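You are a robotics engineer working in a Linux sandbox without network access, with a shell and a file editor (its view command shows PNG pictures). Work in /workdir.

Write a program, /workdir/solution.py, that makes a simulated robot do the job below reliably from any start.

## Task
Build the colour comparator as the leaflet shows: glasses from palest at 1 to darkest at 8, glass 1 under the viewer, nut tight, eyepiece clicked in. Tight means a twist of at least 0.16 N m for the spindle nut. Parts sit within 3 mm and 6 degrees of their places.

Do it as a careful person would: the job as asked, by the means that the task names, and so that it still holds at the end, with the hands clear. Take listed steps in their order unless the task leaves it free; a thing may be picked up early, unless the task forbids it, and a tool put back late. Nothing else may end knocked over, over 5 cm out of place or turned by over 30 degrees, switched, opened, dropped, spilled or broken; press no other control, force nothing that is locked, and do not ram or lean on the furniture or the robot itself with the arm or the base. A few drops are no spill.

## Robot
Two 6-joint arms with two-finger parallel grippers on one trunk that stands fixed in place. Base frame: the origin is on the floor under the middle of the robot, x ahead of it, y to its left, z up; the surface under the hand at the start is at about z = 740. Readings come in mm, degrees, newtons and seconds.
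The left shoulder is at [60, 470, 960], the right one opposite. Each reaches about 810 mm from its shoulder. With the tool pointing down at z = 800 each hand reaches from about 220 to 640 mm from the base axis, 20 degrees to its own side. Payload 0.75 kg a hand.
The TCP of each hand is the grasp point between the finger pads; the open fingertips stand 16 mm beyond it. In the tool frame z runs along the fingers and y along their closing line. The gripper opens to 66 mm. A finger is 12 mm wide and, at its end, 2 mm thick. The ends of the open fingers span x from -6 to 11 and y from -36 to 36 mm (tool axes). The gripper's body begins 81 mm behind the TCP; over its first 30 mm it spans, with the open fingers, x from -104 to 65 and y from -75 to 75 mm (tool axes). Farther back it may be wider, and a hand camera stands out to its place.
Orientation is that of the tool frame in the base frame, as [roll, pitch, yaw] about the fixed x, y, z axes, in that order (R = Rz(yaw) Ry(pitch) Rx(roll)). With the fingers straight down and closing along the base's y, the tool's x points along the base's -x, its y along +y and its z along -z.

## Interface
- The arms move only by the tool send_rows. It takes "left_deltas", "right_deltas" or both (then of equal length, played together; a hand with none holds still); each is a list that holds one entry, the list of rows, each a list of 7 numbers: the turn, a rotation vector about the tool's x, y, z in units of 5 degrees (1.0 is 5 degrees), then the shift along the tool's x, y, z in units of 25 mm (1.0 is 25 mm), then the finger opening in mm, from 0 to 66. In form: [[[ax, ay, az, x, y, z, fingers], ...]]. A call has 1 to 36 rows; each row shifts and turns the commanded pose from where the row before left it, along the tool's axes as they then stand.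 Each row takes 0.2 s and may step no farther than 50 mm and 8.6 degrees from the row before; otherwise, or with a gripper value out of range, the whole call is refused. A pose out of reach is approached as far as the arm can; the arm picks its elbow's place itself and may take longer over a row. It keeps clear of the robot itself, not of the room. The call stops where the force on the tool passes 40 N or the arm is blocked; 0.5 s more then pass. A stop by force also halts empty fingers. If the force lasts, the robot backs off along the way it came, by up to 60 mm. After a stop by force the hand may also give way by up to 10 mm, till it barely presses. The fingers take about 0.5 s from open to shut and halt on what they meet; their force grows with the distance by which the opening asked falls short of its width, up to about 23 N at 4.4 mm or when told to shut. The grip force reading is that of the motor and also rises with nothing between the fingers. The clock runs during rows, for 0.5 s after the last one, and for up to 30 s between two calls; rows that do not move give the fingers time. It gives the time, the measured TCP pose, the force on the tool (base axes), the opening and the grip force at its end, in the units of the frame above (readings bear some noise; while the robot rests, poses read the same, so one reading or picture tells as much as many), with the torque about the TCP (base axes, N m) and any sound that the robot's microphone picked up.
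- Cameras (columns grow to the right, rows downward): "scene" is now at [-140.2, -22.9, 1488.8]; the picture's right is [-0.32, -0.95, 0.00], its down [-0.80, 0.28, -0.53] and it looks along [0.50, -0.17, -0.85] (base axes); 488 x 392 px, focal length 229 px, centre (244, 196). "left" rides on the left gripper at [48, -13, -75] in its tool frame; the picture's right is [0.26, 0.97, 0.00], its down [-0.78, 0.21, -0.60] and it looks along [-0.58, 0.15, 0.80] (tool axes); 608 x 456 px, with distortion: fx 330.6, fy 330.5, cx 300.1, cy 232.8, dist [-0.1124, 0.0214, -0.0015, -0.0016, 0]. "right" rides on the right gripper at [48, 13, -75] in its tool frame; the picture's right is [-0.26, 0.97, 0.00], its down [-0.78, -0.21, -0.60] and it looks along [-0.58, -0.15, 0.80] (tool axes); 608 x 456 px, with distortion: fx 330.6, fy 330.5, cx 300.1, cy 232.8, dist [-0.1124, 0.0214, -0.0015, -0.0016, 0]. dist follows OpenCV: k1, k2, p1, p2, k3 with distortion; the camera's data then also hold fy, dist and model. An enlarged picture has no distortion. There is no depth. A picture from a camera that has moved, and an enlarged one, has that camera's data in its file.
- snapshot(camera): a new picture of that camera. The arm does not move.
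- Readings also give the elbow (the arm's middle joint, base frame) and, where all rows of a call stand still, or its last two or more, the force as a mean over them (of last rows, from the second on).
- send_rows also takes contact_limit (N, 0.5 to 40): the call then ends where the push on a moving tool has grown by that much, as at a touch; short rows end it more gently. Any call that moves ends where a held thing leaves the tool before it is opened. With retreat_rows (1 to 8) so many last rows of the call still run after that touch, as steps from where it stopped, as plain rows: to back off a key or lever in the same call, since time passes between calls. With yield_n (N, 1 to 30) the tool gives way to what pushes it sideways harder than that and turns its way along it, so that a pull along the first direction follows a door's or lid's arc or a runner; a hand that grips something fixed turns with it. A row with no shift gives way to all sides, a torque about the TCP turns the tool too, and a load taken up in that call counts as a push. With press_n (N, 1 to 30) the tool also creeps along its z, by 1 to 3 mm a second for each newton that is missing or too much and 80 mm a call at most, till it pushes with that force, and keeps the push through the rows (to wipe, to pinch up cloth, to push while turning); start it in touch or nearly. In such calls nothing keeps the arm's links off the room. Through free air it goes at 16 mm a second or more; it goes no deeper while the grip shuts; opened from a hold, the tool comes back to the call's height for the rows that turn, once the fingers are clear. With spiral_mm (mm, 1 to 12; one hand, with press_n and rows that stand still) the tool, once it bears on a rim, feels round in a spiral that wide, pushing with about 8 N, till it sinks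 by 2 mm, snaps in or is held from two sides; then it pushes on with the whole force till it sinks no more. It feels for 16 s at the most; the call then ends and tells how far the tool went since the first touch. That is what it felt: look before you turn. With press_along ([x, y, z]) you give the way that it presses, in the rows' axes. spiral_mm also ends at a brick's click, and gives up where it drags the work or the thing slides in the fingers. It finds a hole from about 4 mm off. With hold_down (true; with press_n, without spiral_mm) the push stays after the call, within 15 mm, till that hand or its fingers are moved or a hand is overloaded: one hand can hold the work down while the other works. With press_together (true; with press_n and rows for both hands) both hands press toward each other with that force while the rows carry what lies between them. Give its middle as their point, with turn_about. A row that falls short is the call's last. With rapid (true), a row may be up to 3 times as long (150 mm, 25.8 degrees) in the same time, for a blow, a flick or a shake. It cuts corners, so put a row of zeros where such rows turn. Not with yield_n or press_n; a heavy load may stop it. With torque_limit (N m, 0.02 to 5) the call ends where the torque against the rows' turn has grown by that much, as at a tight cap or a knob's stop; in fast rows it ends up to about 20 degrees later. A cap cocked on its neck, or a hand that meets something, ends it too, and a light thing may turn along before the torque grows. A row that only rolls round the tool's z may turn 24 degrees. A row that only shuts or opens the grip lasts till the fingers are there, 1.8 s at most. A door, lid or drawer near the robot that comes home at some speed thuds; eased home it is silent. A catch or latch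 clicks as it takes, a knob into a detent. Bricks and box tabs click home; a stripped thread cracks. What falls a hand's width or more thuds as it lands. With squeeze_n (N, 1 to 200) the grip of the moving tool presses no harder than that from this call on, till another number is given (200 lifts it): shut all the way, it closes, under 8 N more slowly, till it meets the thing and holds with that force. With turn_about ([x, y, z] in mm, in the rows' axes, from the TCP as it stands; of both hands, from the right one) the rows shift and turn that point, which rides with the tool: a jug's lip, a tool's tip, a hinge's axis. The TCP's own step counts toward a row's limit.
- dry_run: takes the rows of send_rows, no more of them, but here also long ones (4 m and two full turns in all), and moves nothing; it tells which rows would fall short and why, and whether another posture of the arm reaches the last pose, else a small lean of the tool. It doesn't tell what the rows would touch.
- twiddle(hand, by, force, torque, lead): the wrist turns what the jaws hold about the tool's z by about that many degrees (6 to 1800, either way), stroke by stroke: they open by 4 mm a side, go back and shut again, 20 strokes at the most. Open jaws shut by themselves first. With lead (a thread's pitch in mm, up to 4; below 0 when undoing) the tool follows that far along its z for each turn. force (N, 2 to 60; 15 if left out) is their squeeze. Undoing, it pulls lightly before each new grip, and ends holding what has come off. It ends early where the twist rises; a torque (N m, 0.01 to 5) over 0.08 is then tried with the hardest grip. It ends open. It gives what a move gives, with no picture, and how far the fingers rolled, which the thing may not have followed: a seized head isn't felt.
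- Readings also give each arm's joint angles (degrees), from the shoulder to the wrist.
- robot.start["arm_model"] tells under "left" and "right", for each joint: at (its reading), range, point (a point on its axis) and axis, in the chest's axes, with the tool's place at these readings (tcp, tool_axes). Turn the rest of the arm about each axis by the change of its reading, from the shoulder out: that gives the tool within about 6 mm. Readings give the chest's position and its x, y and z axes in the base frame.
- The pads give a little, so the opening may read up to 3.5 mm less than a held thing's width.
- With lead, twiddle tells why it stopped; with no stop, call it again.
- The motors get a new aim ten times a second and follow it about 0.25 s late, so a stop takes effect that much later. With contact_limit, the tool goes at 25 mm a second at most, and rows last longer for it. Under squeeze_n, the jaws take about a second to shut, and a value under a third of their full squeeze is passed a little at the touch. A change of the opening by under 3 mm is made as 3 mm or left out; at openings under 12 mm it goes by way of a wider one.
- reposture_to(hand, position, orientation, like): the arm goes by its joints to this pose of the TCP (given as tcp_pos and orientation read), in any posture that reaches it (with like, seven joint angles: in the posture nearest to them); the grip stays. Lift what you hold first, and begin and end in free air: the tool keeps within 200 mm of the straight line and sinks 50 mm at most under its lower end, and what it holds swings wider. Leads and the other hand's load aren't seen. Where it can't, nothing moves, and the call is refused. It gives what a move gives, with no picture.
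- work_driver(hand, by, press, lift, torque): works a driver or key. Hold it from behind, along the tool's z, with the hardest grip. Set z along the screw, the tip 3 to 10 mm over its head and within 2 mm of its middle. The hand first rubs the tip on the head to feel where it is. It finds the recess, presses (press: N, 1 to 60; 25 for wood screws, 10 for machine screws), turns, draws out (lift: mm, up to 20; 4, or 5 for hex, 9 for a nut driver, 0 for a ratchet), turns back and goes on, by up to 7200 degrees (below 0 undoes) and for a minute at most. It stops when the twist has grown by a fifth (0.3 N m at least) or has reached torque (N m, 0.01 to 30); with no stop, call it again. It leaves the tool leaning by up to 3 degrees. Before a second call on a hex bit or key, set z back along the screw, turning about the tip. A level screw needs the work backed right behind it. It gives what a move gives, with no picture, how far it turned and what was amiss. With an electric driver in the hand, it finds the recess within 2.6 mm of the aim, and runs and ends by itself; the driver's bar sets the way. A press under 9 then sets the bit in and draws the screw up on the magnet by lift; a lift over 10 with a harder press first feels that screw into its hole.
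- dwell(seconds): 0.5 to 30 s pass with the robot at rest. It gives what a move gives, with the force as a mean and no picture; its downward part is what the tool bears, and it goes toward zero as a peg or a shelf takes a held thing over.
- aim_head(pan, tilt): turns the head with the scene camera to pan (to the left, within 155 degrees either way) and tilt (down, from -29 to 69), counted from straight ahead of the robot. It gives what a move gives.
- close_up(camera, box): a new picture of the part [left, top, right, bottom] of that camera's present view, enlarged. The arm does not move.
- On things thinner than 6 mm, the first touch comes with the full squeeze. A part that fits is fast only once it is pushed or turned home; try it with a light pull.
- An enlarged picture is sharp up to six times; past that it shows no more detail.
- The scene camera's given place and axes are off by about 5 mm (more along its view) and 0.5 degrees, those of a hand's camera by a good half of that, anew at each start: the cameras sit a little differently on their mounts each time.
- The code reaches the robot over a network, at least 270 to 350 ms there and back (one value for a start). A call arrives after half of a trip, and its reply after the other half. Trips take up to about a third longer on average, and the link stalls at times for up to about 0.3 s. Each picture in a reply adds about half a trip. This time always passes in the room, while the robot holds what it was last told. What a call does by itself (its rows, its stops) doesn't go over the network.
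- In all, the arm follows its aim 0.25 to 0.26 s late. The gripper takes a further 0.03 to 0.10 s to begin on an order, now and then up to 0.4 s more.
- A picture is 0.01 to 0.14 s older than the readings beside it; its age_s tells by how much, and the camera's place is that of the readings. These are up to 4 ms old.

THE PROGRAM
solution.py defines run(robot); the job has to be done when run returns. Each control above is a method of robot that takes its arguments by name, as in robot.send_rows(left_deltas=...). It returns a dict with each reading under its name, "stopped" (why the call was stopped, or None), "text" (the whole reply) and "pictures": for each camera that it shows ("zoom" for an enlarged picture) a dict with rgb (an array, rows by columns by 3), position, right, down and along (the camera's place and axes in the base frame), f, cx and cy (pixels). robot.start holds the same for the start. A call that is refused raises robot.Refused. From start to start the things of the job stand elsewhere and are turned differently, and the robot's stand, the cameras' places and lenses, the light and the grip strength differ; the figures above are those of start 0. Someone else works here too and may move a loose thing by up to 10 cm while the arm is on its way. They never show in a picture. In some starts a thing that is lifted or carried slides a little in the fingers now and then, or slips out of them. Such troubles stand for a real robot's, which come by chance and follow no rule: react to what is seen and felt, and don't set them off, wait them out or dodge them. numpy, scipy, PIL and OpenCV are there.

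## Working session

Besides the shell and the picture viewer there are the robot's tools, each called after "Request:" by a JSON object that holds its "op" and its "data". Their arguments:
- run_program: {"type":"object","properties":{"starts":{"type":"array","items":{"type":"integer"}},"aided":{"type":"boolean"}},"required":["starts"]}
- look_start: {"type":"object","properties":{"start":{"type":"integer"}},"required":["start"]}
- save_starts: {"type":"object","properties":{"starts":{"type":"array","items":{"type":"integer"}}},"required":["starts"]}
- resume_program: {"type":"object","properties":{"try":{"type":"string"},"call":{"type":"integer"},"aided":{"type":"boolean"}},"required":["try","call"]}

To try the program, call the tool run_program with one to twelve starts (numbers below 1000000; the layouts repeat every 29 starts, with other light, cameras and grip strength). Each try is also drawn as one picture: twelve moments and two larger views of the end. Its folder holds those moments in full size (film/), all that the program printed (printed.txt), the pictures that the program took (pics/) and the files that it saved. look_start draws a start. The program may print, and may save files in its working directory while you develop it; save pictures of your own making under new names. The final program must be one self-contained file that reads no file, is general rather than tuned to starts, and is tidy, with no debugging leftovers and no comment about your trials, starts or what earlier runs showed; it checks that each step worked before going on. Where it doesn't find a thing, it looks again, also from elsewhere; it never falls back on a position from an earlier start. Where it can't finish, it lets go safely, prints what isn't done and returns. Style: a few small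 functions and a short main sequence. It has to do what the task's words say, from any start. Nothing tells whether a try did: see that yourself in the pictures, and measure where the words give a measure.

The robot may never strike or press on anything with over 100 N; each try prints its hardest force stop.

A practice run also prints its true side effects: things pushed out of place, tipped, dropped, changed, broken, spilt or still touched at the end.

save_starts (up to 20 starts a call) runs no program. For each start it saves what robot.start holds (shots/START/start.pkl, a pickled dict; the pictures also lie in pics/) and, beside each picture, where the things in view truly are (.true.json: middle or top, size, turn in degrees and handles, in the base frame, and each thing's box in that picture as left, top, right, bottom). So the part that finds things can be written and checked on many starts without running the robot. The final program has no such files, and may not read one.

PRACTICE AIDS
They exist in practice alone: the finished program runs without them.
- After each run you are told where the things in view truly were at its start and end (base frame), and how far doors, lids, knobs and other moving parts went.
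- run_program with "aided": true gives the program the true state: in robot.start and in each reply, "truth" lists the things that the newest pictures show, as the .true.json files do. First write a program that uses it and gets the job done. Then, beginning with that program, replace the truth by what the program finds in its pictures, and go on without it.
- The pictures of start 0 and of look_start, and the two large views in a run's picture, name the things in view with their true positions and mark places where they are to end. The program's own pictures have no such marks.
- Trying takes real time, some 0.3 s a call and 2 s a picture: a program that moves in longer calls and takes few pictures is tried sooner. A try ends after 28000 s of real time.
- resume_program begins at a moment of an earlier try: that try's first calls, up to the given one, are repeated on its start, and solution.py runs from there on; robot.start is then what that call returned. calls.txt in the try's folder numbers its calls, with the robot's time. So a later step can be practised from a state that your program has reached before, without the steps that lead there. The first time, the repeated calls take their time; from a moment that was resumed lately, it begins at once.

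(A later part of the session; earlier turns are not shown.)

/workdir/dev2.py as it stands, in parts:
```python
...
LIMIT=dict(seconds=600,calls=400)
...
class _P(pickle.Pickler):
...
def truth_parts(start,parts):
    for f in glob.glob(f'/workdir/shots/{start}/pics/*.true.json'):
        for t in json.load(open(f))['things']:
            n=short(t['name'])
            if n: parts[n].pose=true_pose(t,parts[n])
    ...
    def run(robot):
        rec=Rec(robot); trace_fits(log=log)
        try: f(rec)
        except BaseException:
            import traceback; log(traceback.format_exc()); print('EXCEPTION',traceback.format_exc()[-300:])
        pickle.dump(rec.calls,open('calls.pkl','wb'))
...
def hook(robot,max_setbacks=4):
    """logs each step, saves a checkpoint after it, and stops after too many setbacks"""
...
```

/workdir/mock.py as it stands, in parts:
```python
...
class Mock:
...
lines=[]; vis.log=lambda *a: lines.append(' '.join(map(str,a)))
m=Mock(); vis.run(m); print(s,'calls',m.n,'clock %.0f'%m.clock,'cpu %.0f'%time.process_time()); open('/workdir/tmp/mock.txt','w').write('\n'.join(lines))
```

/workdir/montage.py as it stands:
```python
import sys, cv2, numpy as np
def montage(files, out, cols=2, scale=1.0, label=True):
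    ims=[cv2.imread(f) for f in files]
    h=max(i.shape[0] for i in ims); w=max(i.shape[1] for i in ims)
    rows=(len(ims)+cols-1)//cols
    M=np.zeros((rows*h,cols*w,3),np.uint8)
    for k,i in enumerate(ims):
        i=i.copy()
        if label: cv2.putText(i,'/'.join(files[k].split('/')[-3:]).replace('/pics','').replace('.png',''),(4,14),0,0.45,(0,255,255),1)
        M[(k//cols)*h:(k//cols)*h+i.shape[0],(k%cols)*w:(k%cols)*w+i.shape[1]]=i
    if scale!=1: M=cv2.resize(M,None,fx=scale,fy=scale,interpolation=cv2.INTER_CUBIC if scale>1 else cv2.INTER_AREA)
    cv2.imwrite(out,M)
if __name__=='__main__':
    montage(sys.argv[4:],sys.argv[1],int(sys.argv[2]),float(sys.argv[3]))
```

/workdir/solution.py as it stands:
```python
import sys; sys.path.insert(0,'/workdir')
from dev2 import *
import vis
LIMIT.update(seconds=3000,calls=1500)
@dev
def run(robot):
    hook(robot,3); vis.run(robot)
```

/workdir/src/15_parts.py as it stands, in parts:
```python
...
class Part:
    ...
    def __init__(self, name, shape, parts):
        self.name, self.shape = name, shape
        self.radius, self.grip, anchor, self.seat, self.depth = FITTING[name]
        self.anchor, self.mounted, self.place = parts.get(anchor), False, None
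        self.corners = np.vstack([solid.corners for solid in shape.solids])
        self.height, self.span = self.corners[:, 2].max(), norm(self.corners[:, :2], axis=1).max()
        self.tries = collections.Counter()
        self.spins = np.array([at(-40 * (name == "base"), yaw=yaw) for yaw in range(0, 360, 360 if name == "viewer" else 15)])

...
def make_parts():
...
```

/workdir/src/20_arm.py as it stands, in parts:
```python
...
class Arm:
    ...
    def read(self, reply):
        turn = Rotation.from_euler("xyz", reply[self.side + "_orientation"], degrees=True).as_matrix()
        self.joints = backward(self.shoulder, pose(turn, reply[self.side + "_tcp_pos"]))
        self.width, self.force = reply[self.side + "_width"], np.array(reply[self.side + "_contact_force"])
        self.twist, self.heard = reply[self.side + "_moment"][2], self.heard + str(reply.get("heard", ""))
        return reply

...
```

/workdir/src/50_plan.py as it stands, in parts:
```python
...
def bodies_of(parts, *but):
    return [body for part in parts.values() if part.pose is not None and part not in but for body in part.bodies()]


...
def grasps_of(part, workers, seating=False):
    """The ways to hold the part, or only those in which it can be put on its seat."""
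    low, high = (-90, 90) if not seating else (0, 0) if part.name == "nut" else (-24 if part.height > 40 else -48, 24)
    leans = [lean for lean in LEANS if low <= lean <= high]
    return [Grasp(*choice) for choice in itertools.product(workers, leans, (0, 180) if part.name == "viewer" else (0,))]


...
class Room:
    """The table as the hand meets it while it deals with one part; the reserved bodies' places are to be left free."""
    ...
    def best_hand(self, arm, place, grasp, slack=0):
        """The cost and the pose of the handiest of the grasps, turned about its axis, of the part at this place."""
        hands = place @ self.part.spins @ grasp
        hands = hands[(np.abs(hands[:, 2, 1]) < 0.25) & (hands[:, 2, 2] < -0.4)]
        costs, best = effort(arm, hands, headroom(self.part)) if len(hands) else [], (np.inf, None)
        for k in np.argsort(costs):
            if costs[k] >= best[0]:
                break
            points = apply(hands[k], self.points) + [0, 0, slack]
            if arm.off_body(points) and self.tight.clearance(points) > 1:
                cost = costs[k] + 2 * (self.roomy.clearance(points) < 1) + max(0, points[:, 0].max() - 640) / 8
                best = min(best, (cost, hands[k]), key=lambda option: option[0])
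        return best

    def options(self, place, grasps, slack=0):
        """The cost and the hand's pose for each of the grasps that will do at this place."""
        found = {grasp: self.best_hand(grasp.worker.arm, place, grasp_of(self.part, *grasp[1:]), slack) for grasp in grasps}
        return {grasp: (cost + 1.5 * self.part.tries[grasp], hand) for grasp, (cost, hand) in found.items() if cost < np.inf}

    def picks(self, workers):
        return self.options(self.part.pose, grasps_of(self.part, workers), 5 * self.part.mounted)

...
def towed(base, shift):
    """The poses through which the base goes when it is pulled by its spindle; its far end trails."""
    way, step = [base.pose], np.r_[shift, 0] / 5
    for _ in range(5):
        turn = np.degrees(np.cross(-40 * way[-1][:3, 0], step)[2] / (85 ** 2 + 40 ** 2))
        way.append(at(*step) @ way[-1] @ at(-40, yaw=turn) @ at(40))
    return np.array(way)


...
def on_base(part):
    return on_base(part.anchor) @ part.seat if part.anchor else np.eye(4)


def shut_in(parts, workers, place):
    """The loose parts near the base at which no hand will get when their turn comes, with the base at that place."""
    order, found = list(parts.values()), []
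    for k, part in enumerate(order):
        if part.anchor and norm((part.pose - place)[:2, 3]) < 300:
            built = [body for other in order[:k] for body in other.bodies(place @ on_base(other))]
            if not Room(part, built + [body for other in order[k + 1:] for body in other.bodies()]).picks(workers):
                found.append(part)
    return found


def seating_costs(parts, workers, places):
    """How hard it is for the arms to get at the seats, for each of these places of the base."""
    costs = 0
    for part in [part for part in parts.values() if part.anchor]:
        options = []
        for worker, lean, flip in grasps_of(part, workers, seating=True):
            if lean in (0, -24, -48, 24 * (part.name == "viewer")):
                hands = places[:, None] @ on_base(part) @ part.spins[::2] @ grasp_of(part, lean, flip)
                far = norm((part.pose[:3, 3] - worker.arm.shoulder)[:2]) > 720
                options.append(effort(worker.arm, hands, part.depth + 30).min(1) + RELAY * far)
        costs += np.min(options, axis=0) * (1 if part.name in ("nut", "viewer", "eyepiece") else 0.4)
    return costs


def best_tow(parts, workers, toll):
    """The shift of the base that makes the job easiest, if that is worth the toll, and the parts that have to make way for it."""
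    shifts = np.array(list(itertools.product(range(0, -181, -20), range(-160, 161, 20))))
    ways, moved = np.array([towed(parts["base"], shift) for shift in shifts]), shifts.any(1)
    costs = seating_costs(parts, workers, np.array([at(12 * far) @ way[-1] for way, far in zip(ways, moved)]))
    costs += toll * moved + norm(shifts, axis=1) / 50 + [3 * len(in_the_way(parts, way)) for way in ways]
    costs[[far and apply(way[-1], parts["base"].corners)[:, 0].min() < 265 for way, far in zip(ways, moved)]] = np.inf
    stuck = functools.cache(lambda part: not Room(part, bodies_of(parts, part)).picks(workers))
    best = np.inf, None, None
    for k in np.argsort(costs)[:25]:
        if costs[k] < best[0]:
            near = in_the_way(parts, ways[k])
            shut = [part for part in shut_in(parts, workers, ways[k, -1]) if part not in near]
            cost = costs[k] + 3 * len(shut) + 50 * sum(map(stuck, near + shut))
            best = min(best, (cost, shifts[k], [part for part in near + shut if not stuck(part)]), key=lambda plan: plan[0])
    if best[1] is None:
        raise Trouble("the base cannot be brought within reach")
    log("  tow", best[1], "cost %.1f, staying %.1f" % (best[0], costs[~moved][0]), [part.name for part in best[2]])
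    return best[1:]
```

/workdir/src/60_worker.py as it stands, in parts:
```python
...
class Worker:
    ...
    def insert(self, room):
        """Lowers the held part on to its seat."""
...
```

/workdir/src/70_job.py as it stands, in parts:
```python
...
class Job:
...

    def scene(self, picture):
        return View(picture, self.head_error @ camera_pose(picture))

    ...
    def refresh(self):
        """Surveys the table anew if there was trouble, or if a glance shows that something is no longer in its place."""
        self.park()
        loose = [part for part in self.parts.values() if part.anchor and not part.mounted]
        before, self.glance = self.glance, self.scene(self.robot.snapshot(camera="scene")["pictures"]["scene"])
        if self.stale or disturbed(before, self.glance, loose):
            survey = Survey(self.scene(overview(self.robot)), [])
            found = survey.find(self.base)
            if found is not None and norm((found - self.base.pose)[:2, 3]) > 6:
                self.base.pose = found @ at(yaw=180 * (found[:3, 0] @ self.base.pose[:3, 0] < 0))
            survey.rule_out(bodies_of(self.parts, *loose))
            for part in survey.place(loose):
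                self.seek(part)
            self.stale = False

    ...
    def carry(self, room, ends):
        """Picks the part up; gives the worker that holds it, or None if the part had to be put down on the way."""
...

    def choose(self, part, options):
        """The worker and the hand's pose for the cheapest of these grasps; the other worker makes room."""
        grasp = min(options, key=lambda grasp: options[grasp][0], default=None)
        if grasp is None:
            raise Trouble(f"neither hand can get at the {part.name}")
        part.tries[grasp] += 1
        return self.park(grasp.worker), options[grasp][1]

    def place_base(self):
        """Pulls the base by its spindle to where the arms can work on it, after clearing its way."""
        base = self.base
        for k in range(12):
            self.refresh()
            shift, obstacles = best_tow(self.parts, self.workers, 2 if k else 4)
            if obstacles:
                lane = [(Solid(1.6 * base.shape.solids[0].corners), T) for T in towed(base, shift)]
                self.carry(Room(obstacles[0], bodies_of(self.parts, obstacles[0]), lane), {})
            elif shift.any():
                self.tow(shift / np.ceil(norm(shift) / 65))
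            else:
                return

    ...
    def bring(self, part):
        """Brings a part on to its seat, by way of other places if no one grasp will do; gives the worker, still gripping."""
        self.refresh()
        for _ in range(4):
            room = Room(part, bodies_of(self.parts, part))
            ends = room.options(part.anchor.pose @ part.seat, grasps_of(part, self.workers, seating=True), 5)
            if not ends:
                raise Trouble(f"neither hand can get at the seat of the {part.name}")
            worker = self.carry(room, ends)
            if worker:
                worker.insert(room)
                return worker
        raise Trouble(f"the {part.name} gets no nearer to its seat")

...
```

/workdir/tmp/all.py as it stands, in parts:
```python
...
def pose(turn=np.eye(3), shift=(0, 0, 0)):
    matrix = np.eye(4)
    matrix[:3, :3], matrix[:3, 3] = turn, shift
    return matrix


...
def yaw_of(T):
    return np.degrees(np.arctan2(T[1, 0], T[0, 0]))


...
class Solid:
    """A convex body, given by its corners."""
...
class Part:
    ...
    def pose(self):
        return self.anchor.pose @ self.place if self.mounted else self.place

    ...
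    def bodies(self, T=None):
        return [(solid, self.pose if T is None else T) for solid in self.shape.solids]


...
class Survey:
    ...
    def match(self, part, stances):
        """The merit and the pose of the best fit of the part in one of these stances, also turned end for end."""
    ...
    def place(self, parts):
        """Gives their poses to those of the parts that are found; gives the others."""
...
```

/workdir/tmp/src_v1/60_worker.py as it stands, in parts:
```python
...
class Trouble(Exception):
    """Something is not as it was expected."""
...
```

```bash
cd /workdir && timeout 200 python mock.py 10 >/dev/null; grep -v lower tmp/mock.txt | grep "tow\|route\|TROUBLE" | head -40; python montage.py tmp/m.png 1 2 shots/10/pics/*scene.png
```

```text
  tow [-140  -20] cost 15.5, staying inf ['cream', 'cell']
  route cream right (0, 0) cost 0.0 + 4.7 (array([ 285., -210.,  739.]), 0)
  tow [-140  -20] cost 10.5, staying inf ['cell']
  route cell left (12, 0) cost 0.2 + 5.1 (array([312., 140., 740.]), 0)
  tow [-140  -20] cost 7.5, staying inf []
  tow [-120    0] cost 59.2, staying inf []
  tow [0 0] cost 56.0, staying 3.0 []
  route filter left (-36, 0) cost 1.2 + 1.9 None
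  route wheel left (-24, 0) cost 0.7 + 1.2 None
  route white right (24, 0) cost 0.6 + 0.6 None
  route cream right (-12, 0) cost 0.1 + 0.1 None
  route yellow left (24, 0) cost 0.6 + 0.5 None
  route gold left (-36, 0) cost 4.1 + 1.3 None
  route orange left (-12, 0) cost 0.1 + 0.7 None
  route red left (12, 0) cost 0.2 + 0.9 None
  route brown left (24, 0) cost 0.6 + 0.9 None
TROUBLE neither hand can bring the black
TROUBLE neither hand can bring the black
TROUBLE neither hand can bring the black
TROUBLE neither hand can bring the black
TROUBLE neither hand can bring the black
TROUBLE neither hand can bring the black
```

View /workdir/tmp/m.png

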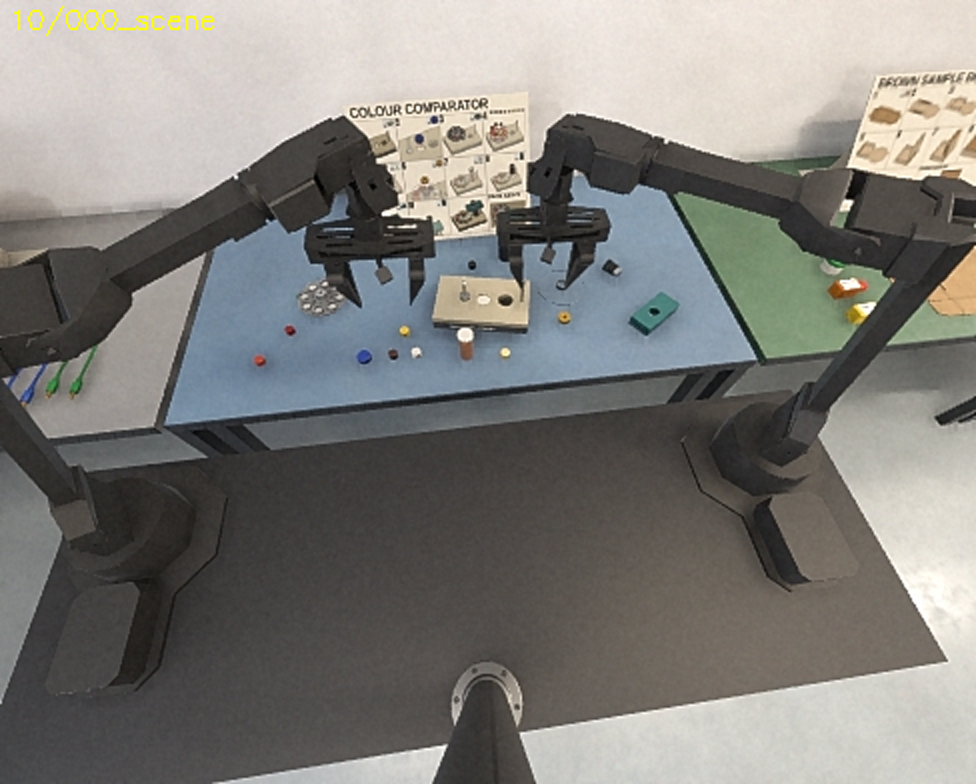

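```bash
cd /workdir && cat > tmp/a.py <<'E'
def sub(path,old,new):
    s=open(path).read(); assert s.count(old)==1,(path,old,s.count(old)); open(path,'w').write(s.replace(old,new))
W='src/60_worker.py'; J='src/70_job.py'; P='src/50_plan.py'
sub(P,"for k in np.argsort(costs)[:25]:","for k in np.argsort(costs):")
sub(P,'''    """The loose parts near the base at which no hand will get when their turn comes, with the base at that place."""''','''    """The loose parts near the base at which no hand will safely get when their turn comes, with the base at that place."""''')
sub(P,'''            built = [body for other in order[:k] for body in other.bodies(place @ on_base(other))]
            if not Room(part, built + [body for other in order[k + 1:] for body in other.bodies()]).picks(workers):
''','''            built = [body for other in order[:k] for x in (0, 8) for body in other.bodies(at(x) @ place @ on_base(other))]
            room = Room(part, built + [body for other in order[k + 1:] for body in other.bodies()])
            if not room.options(at(4) @ part.pose, grasps_of(part, workers)):
''')
E
python - < tmp/a.py; sed -i 's#open(./workdir/tmp/mock.txt.,.w.)#open(f"/workdir/tmp/mock{s}.txt","w")#' mock.py
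for s in $(seq 0 19); do echo $s; done | timeout 570 xargs -P2 -I{} sh -c 'timeout 250 python mock.py {} 2>&1 | tail -3 | cut -c1-200 | grep -v "is built"'; for s in $(seq 0 19); do echo $s $(grep "^  tow" tmp/mock$s.txt | cut -c6- | sed 's/cost//; s/staying/st/; s/\[\]//' | tr -s ' ' | tr '\n' '|') relays $(grep route tmp/mock$s.txt | grep -vc None); done
```

```text
1 calls 640 clock 1192 cpu 15
0 calls 643 clock 1188 cpu 16
2 calls 670 clock 1257 cpu 21
3 calls 664 clock 1204 cpu 22
4 calls 642 clock 1227 cpu 16
5 calls 703 clock 1289 cpu 28
6 calls 684 clock 1288 cpu 24
7 calls 660 clock 1271 cpu 22
8 calls 749 clock 1375 cpu 27
9 calls 757 clock 1413 cpu 27
Trouble: neither hand can bring the black.
Not done: black glass, glass 1 under the viewer, cover, nut, nut tight, cell, shield, viewer, eyepiece, eyepiece clicked in, viewer set straight
10 calls 456 clock 877 cpu 32
Trouble: the eyepiece is not to be seen.
Not done: placing the base, filter, wheel, finding cup 1, white glass, cream glass, yellow glass, gold glass, orange glass, red glass, brown glass, black glass, glass 1 under the viewer, cover, nut, n
12 calls 211 clock 459 cpu 8
11 calls 664 clock 1251 cpu 33
Trouble: the cream is not to be seen.
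Not done: placing the base, filter, wheel, finding cup 1, white glass, cream glass, yellow glass, gold glass, orange glass, red glass, brown glass, black glass, glass 1 under the viewer, cover, nut, n
13 calls 211 clock 460 cpu 8
Trouble: the black is not to be seen.
Not done: placing the base, filter, wheel, finding cup 1, white glass, cream glass, yellow glass, gold glass, orange glass, red glass, brown glass, black glass, glass 1 under the viewer, cover, nut, n
14 calls 211 clock 459 cpu 8
Trouble: the eyepiece is not to be seen.
Not done: placing the base, filter, wheel, finding cup 1, white glass, cream glass, yellow glass, gold glass, orange glass, red glass, brown glass, black glass, glass 1 under the viewer, cover, nut, n
15 calls 211 clock 459 cpu 8
Trouble: the yellow is not to be seen.
Not done: placing the base, filter, wheel, finding cup 1, white glass, cream glass, yellow glass, gold glass, orange glass, red glass, brown glass, black glass, glass 1 under the viewer, cover, nut, n
16 calls 211 clock 458 cpu 8
Trouble: the orange is not to be seen.
Not done: placing the base, filter, wheel, finding cup 1, white glass, cream glass, yellow glass, gold glass, orange glass, red glass, brown glass, black glass, glass 1 under the viewer, cover, nut, n
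17 calls 211 clock 459 cpu 8
Trouble: the filter is not to be seen.
Not done: placing the base, filter, wheel, finding cup 1, white glass, cream glass, yellow glass, gold glass, orange glass, red glass, brown glass, black glass, glass 1 under the viewer, cover, nut, n
18 calls 211 clock 459 cpu 8
Trouble: the cream is not to be seen.
Not done: placing the base, filter, wheel, finding cup 1, white glass, cream glass, yellow glass, gold glass, orange glass, red glass, brown glass, black glass, glass 1 under the viewer, cover, nut, n
19 calls 211 clock 459 cpu 7
0 [0 0] 6.1, st 6.1 | relays 2
1 [-60 0] 10.5, st 13.1 | [0 0] 4.5, st 4.5 | relays 1
2 [-160 -20] 11.2, st inf | [-100 0] 7.9, st inf | [-60 0] 6.6, st 7.0 | [0 0] 2.9, st 2.9 | relays 1
3 [-140 0] 9.2, st inf | [-100 0] 6.0, st inf | [-40 0] 5.4, st inf | [0 0] 2.0, st 2.0 | relays 2
4 [-40 -20] 11.8, st inf | [0 0] 6.1, st 6.1 | relays 1
5 [-40 -40] 10.5, st inf | [0 0] 4.9, st 4.9 | relays 4
6 [-60 -20] 14.8, st inf ['black', 'nut']| [-60 -20] 9.8, st inf ['nut']| [-60 -20] 6.8, st inf | [0 0] 3.3, st 3.3 | relays 3
7 [-40 -40] 10.6, st inf | [0 0] 4.8, st 4.8 | relays 2
8 [-40 0] 13.1, st inf | [0 0] 7.5, st 7.5 | relays 6
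9 [-100 -100] 22.3, st inf ['nut']| [-100 -100] 17.3, st inf | [-80 -60] 14.5, st inf | [-40 -20] 13.6, st inf | [0 0] 9.0, st 9.0 | relays 5
10 [-140 -20] 15.5, st inf ['cream', 'cell']| [-140 -20] 10.5, st inf ['cell']| [-140 -20] 7.5, st inf | [-120 0] 6.2, st inf | [0 0] 3.0, st 3.0 | relays 2
11 [0 0] 10.1, st 10.1 | relays 3
12 relays 0
13 relays 0
14 relays 0
15 relays 0
16 relays 0
17 relays 0
18 relays 0
19 relays 0
```

```bash
cd /workdir && cat > tmp/a.py <<'E'
import sys; sys.argv=['m','10']
src=open('mock.py').read().replace("m=Mock(); vis.run(m)","""
r0=vis.route
def route(room,workers,ends):
    if room.part.name=='black':
        P=workers[0].parts
        print(room.part.pose[:3,3],P['base'].pose[:3,3],yaw_of(P['base'].pose),{(g.worker.arm.side,g.lean):round(c,1) for g,(c,h) in room.picks(workers).items()},{(g.worker.arm.side,g.lean):round(c,1) for g,(c,h) in ends.items()})
        print({n:p.pose[:2,3].round() for n,p in P.items() if not p.mounted})
        print([w.arm.offsets for w in workers]); sys.exit()
    return r0(room,workers,ends)
vis.route=route
s0=vis.shut_in
def shut_in(parts,workers,place):
    f=s0(parts,workers,place); print('shut',place[:2,3],[p.name for p in f],norm((parts['black'].pose-place)[:2,3])); return f
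vis.shut_in=shut_in
m=Mock(); vis.run(m)""")
exec(src)
E
timeout 200 python - < tmp/a.py | tail -12
```

```text
shut [ 405.56 -101.43] ['cream', 'cell'] 256.8042649860219
shut [ 405.56 -101.43] ['cell'] 256.8042649860219
shut [ 405.56 -101.43] [] 256.8042649860219
shut [382.59 -86.22] [] 278.63443606850444
shut [433.16 -90.14] [] 228.34452072578458
[661.  -75.  739.2] [433.16 -90.14 740.  ] -74.7698547234216 {} {('right', 0): np.float64(0.1), ('right', 12): np.float64(0.1), ('right', -12): np.float64(0.9), ('right', 24): np.float64(0.5), ('right', -24): np.float64(1.1), ('right', -36): np.float64(1.5), ('right', -48): np.float64(4.1), ('left', 24): np.float64(4.5), ('left', -24): np.float64(6.0), ('left', -36): np.float64(3.8)}
{'base': array([433., -90.]), 'black': array([661., -75.]), 'cover': array([ 564., -280.]), 'nut': array([ 462., -263.]), 'cell': array([312., 140.]), 'shield': array([ 686., -165.]), 'viewer': array([ 447., -467.]), 'eyepiece': array([ 580., -426.])}
[array([0., 0., 0., 0., 0., 0.]), array([0., 0., 0., 0., 0., 0.])]
```

```bash
cd /workdir && cat > tmp/a.py <<'E'
def sub(path,old,new):
    s=open(path).read(); assert s.count(old)==1,(path,old,s.count(old)); open(path,'w').write(s.replace(old,new))
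W='src/60_worker.py'; J='src/70_job.py'; P='src/50_plan.py'
sub('src/15_parts.py','360 if name == "viewer" else 15)','360 if name == "viewer" else 10)')
sub(P,"part.spins[::2]","part.spins[::3]")
sub(J,'''        loose = [part for part in self.parts.values() if part.anchor and not part.mounted]
        before,''','''        loose = self.loose()
        before,''')
sub(J,'''    def scene(self, picture):''','''    def loose(self):
        return [part for part in self.parts.values() if part.anchor and not part.mounted]

    def scene(self, picture):''')
sub(J,'''    def choose(self, part, options):''','''    def move_aside(self, part, reserved):
        self.carry(Room(part, bodies_of(self.parts, part), reserved), {})

    def unblock(self, part):
        """Moves aside a loose neighbour, if possible the one that keeps the hands from the part."""
        near = [other for other in self.loose() if 0 < norm((other.pose - part.pose)[:2, 3]) < 200]
        if not near:
            raise Trouble(f"neither hand can get at the {part.name}")
        other = max(near, key=lambda other: len(Room(part, bodies_of(self.parts, part, other)).picks(self.workers)))
        self.move_aside(other, [(Solid(list(itertools.product((-200, 200), (-200, 200), (0, 50)))), at(*part.pose[:3, 3]))])

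    def choose(self, part, options):''')
sub(J,'''                lane = [(Solid(1.6 * base.shape.solids[0].corners), T) for T in towed(base, shift)]
                self.carry(Room(obstacles[0], bodies_of(self.parts, obstacles[0]), lane), {})
''','''                self.move_aside(obstacles[0], [(Solid(1.6 * base.shape.solids[0].corners), T) for T in towed(base, shift)])
''')
sub(J,'''        for _ in range(4):
            room = Room(part, bodies_of(self.parts, part))
''','''        for _ in range(5):
            room = Room(part, bodies_of(self.parts, part))
''')
sub(J,'''            worker = self.carry(room, ends)
            if worker:
''','''            if not room.picks(self.workers):
                self.unblock(part)
            elif worker := self.carry(room, ends):
''')
E
python - < tmp/a.py; cat > tmp/b.py <<'E'
import glob,json,sys
sys.path.insert(0,'/workdir')
from dev2 import *
for s in range(12,20):
    T0=make_parts(); truth_parts(s,T0); print(s,[n for n,p in T0.items() if p.pose is None])
E
python - < tmp/b.py; for s in 10 5 8 9; do echo $s; done | timeout 570 xargs -P2 -I{} sh -c 'timeout 250 python mock.py {} 2>&1 | tail -3 | cut -c1-200'; grep "tow\|route" tmp/mock10.txt
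```

```text
12 ['eyepiece']
13 ['cream', 'brown']
14 ['black']
15 ['eyepiece']
16 ['yellow', 'red']
17 ['orange']
18 ['filter']
19 ['cream']
The colour comparator is built.
5 calls 701 clock 1273 cpu 32
The colour comparator is built.
10 calls 764 clock 1421 cpu 35
The colour comparator is built.
8 calls 726 clock 1323 cpu 27
The colour comparator is built.
9 calls 760 clock 1430 cpu 32
  tow [-140  -20] cost 15.5, staying inf ['cream', 'cell']
  route cream right (0, 0) cost 0.0 + 4.7 (array([ 285., -210.,  739.]), 0)
  tow [-140  -20] cost 10.5, staying inf ['cell']
  route cell left (12, 0) cost 0.2 + 5.1 (array([312., 140., 740.]), 0)
  tow [-140  -20] cost 7.5, staying inf []
  tow [-120    0] cost 6.2, staying inf []
  tow [0 0] cost 3.0, staying 3.0 []
  route filter left (-36, 0) cost 1.2 + 1.7 None
  route wheel left (-24, 0) cost 0.8 + 1.2 None
  route white right (24, 0) cost 0.6 + 0.6 None
  route cream right (-12, 0) cost 0.1 + 0.1 None
  route yellow left (24, 0) cost 0.6 + 0.5 None
  route gold left (-48, 0) cost 3.4 + 2.1 None
  route orange left (-12, 0) cost 0.1 + 0.8 None
  route red left (12, 0) cost 0.2 + 0.9 None
  route brown left (24, 0) cost 0.6 + 0.7 None
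  route black right (48, 0) cost 8.1 + 7.3 (array([ 565., -175.,  739.]), 0)
  route black right (12, 0) cost 0.2 + 0.1 None
  route cover right (0, 0) cost 0.1 + 0.0 None
  route nut right (0, 0) cost 0.0 + 0.0 None
  route cell right (24, 0) cost 1.0 + 0.6 None
  route shield right (-36, 0) cost 9.3 + 8.0 (array([ 555., -245.,  740.]), 0)
  route shield right (0, 0) cost 0.0 + 2.0 None
  route viewer right (0, 0) cost 0.1 + 0.3 None
  route eyepiece right (-90, 0) cost 2.5 + 12.2 (array([ 555., -434.,  754.]), 88)
  route eyepiece right (-48, 0) cost 1.7 + 6.2 (array([ 540., -420.,  739.]), 0)
  route eyepiece right (0, 0) cost 0.0 + 0.0 None
```

```bash
cd /workdir && cat > build.py <<'E'
"""build.py [dev]: joins src/*.py into solution.py; dev adds the logging harness"""
import glob,re,sys
text='\n\n\n'.join(open(f).read().strip('\n') for f in sorted(glob.glob('/workdir/src/*.py')))+'\n'
text=''.join(l for l in text.splitlines(True) if not re.match(r'\s*log\(',l))
if sys.argv[1:]==['dev']:
    text+='''

import os, sys
if os.path.exists('/workdir/dev2.py'):
    sys.path.insert(0, '/workdir')
    import dev2, vis
    dev2.LIMIT.update(seconds=4200, calls=1500)
    @dev2.dev
    def run(robot):
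        dev2.hook(robot, 9); vis.run(robot)
'''
compile(text,'solution.py','exec'); open('/workdir/solution.py','w').write(text); print(len(text.splitlines()),'lines')
E
python build.py dev; df -h /workdir | tail -1; du -sh runs
```

```text
1554 lines
/dev/vda        252G  3.0G   79G   4% /
1.4G	runs
```

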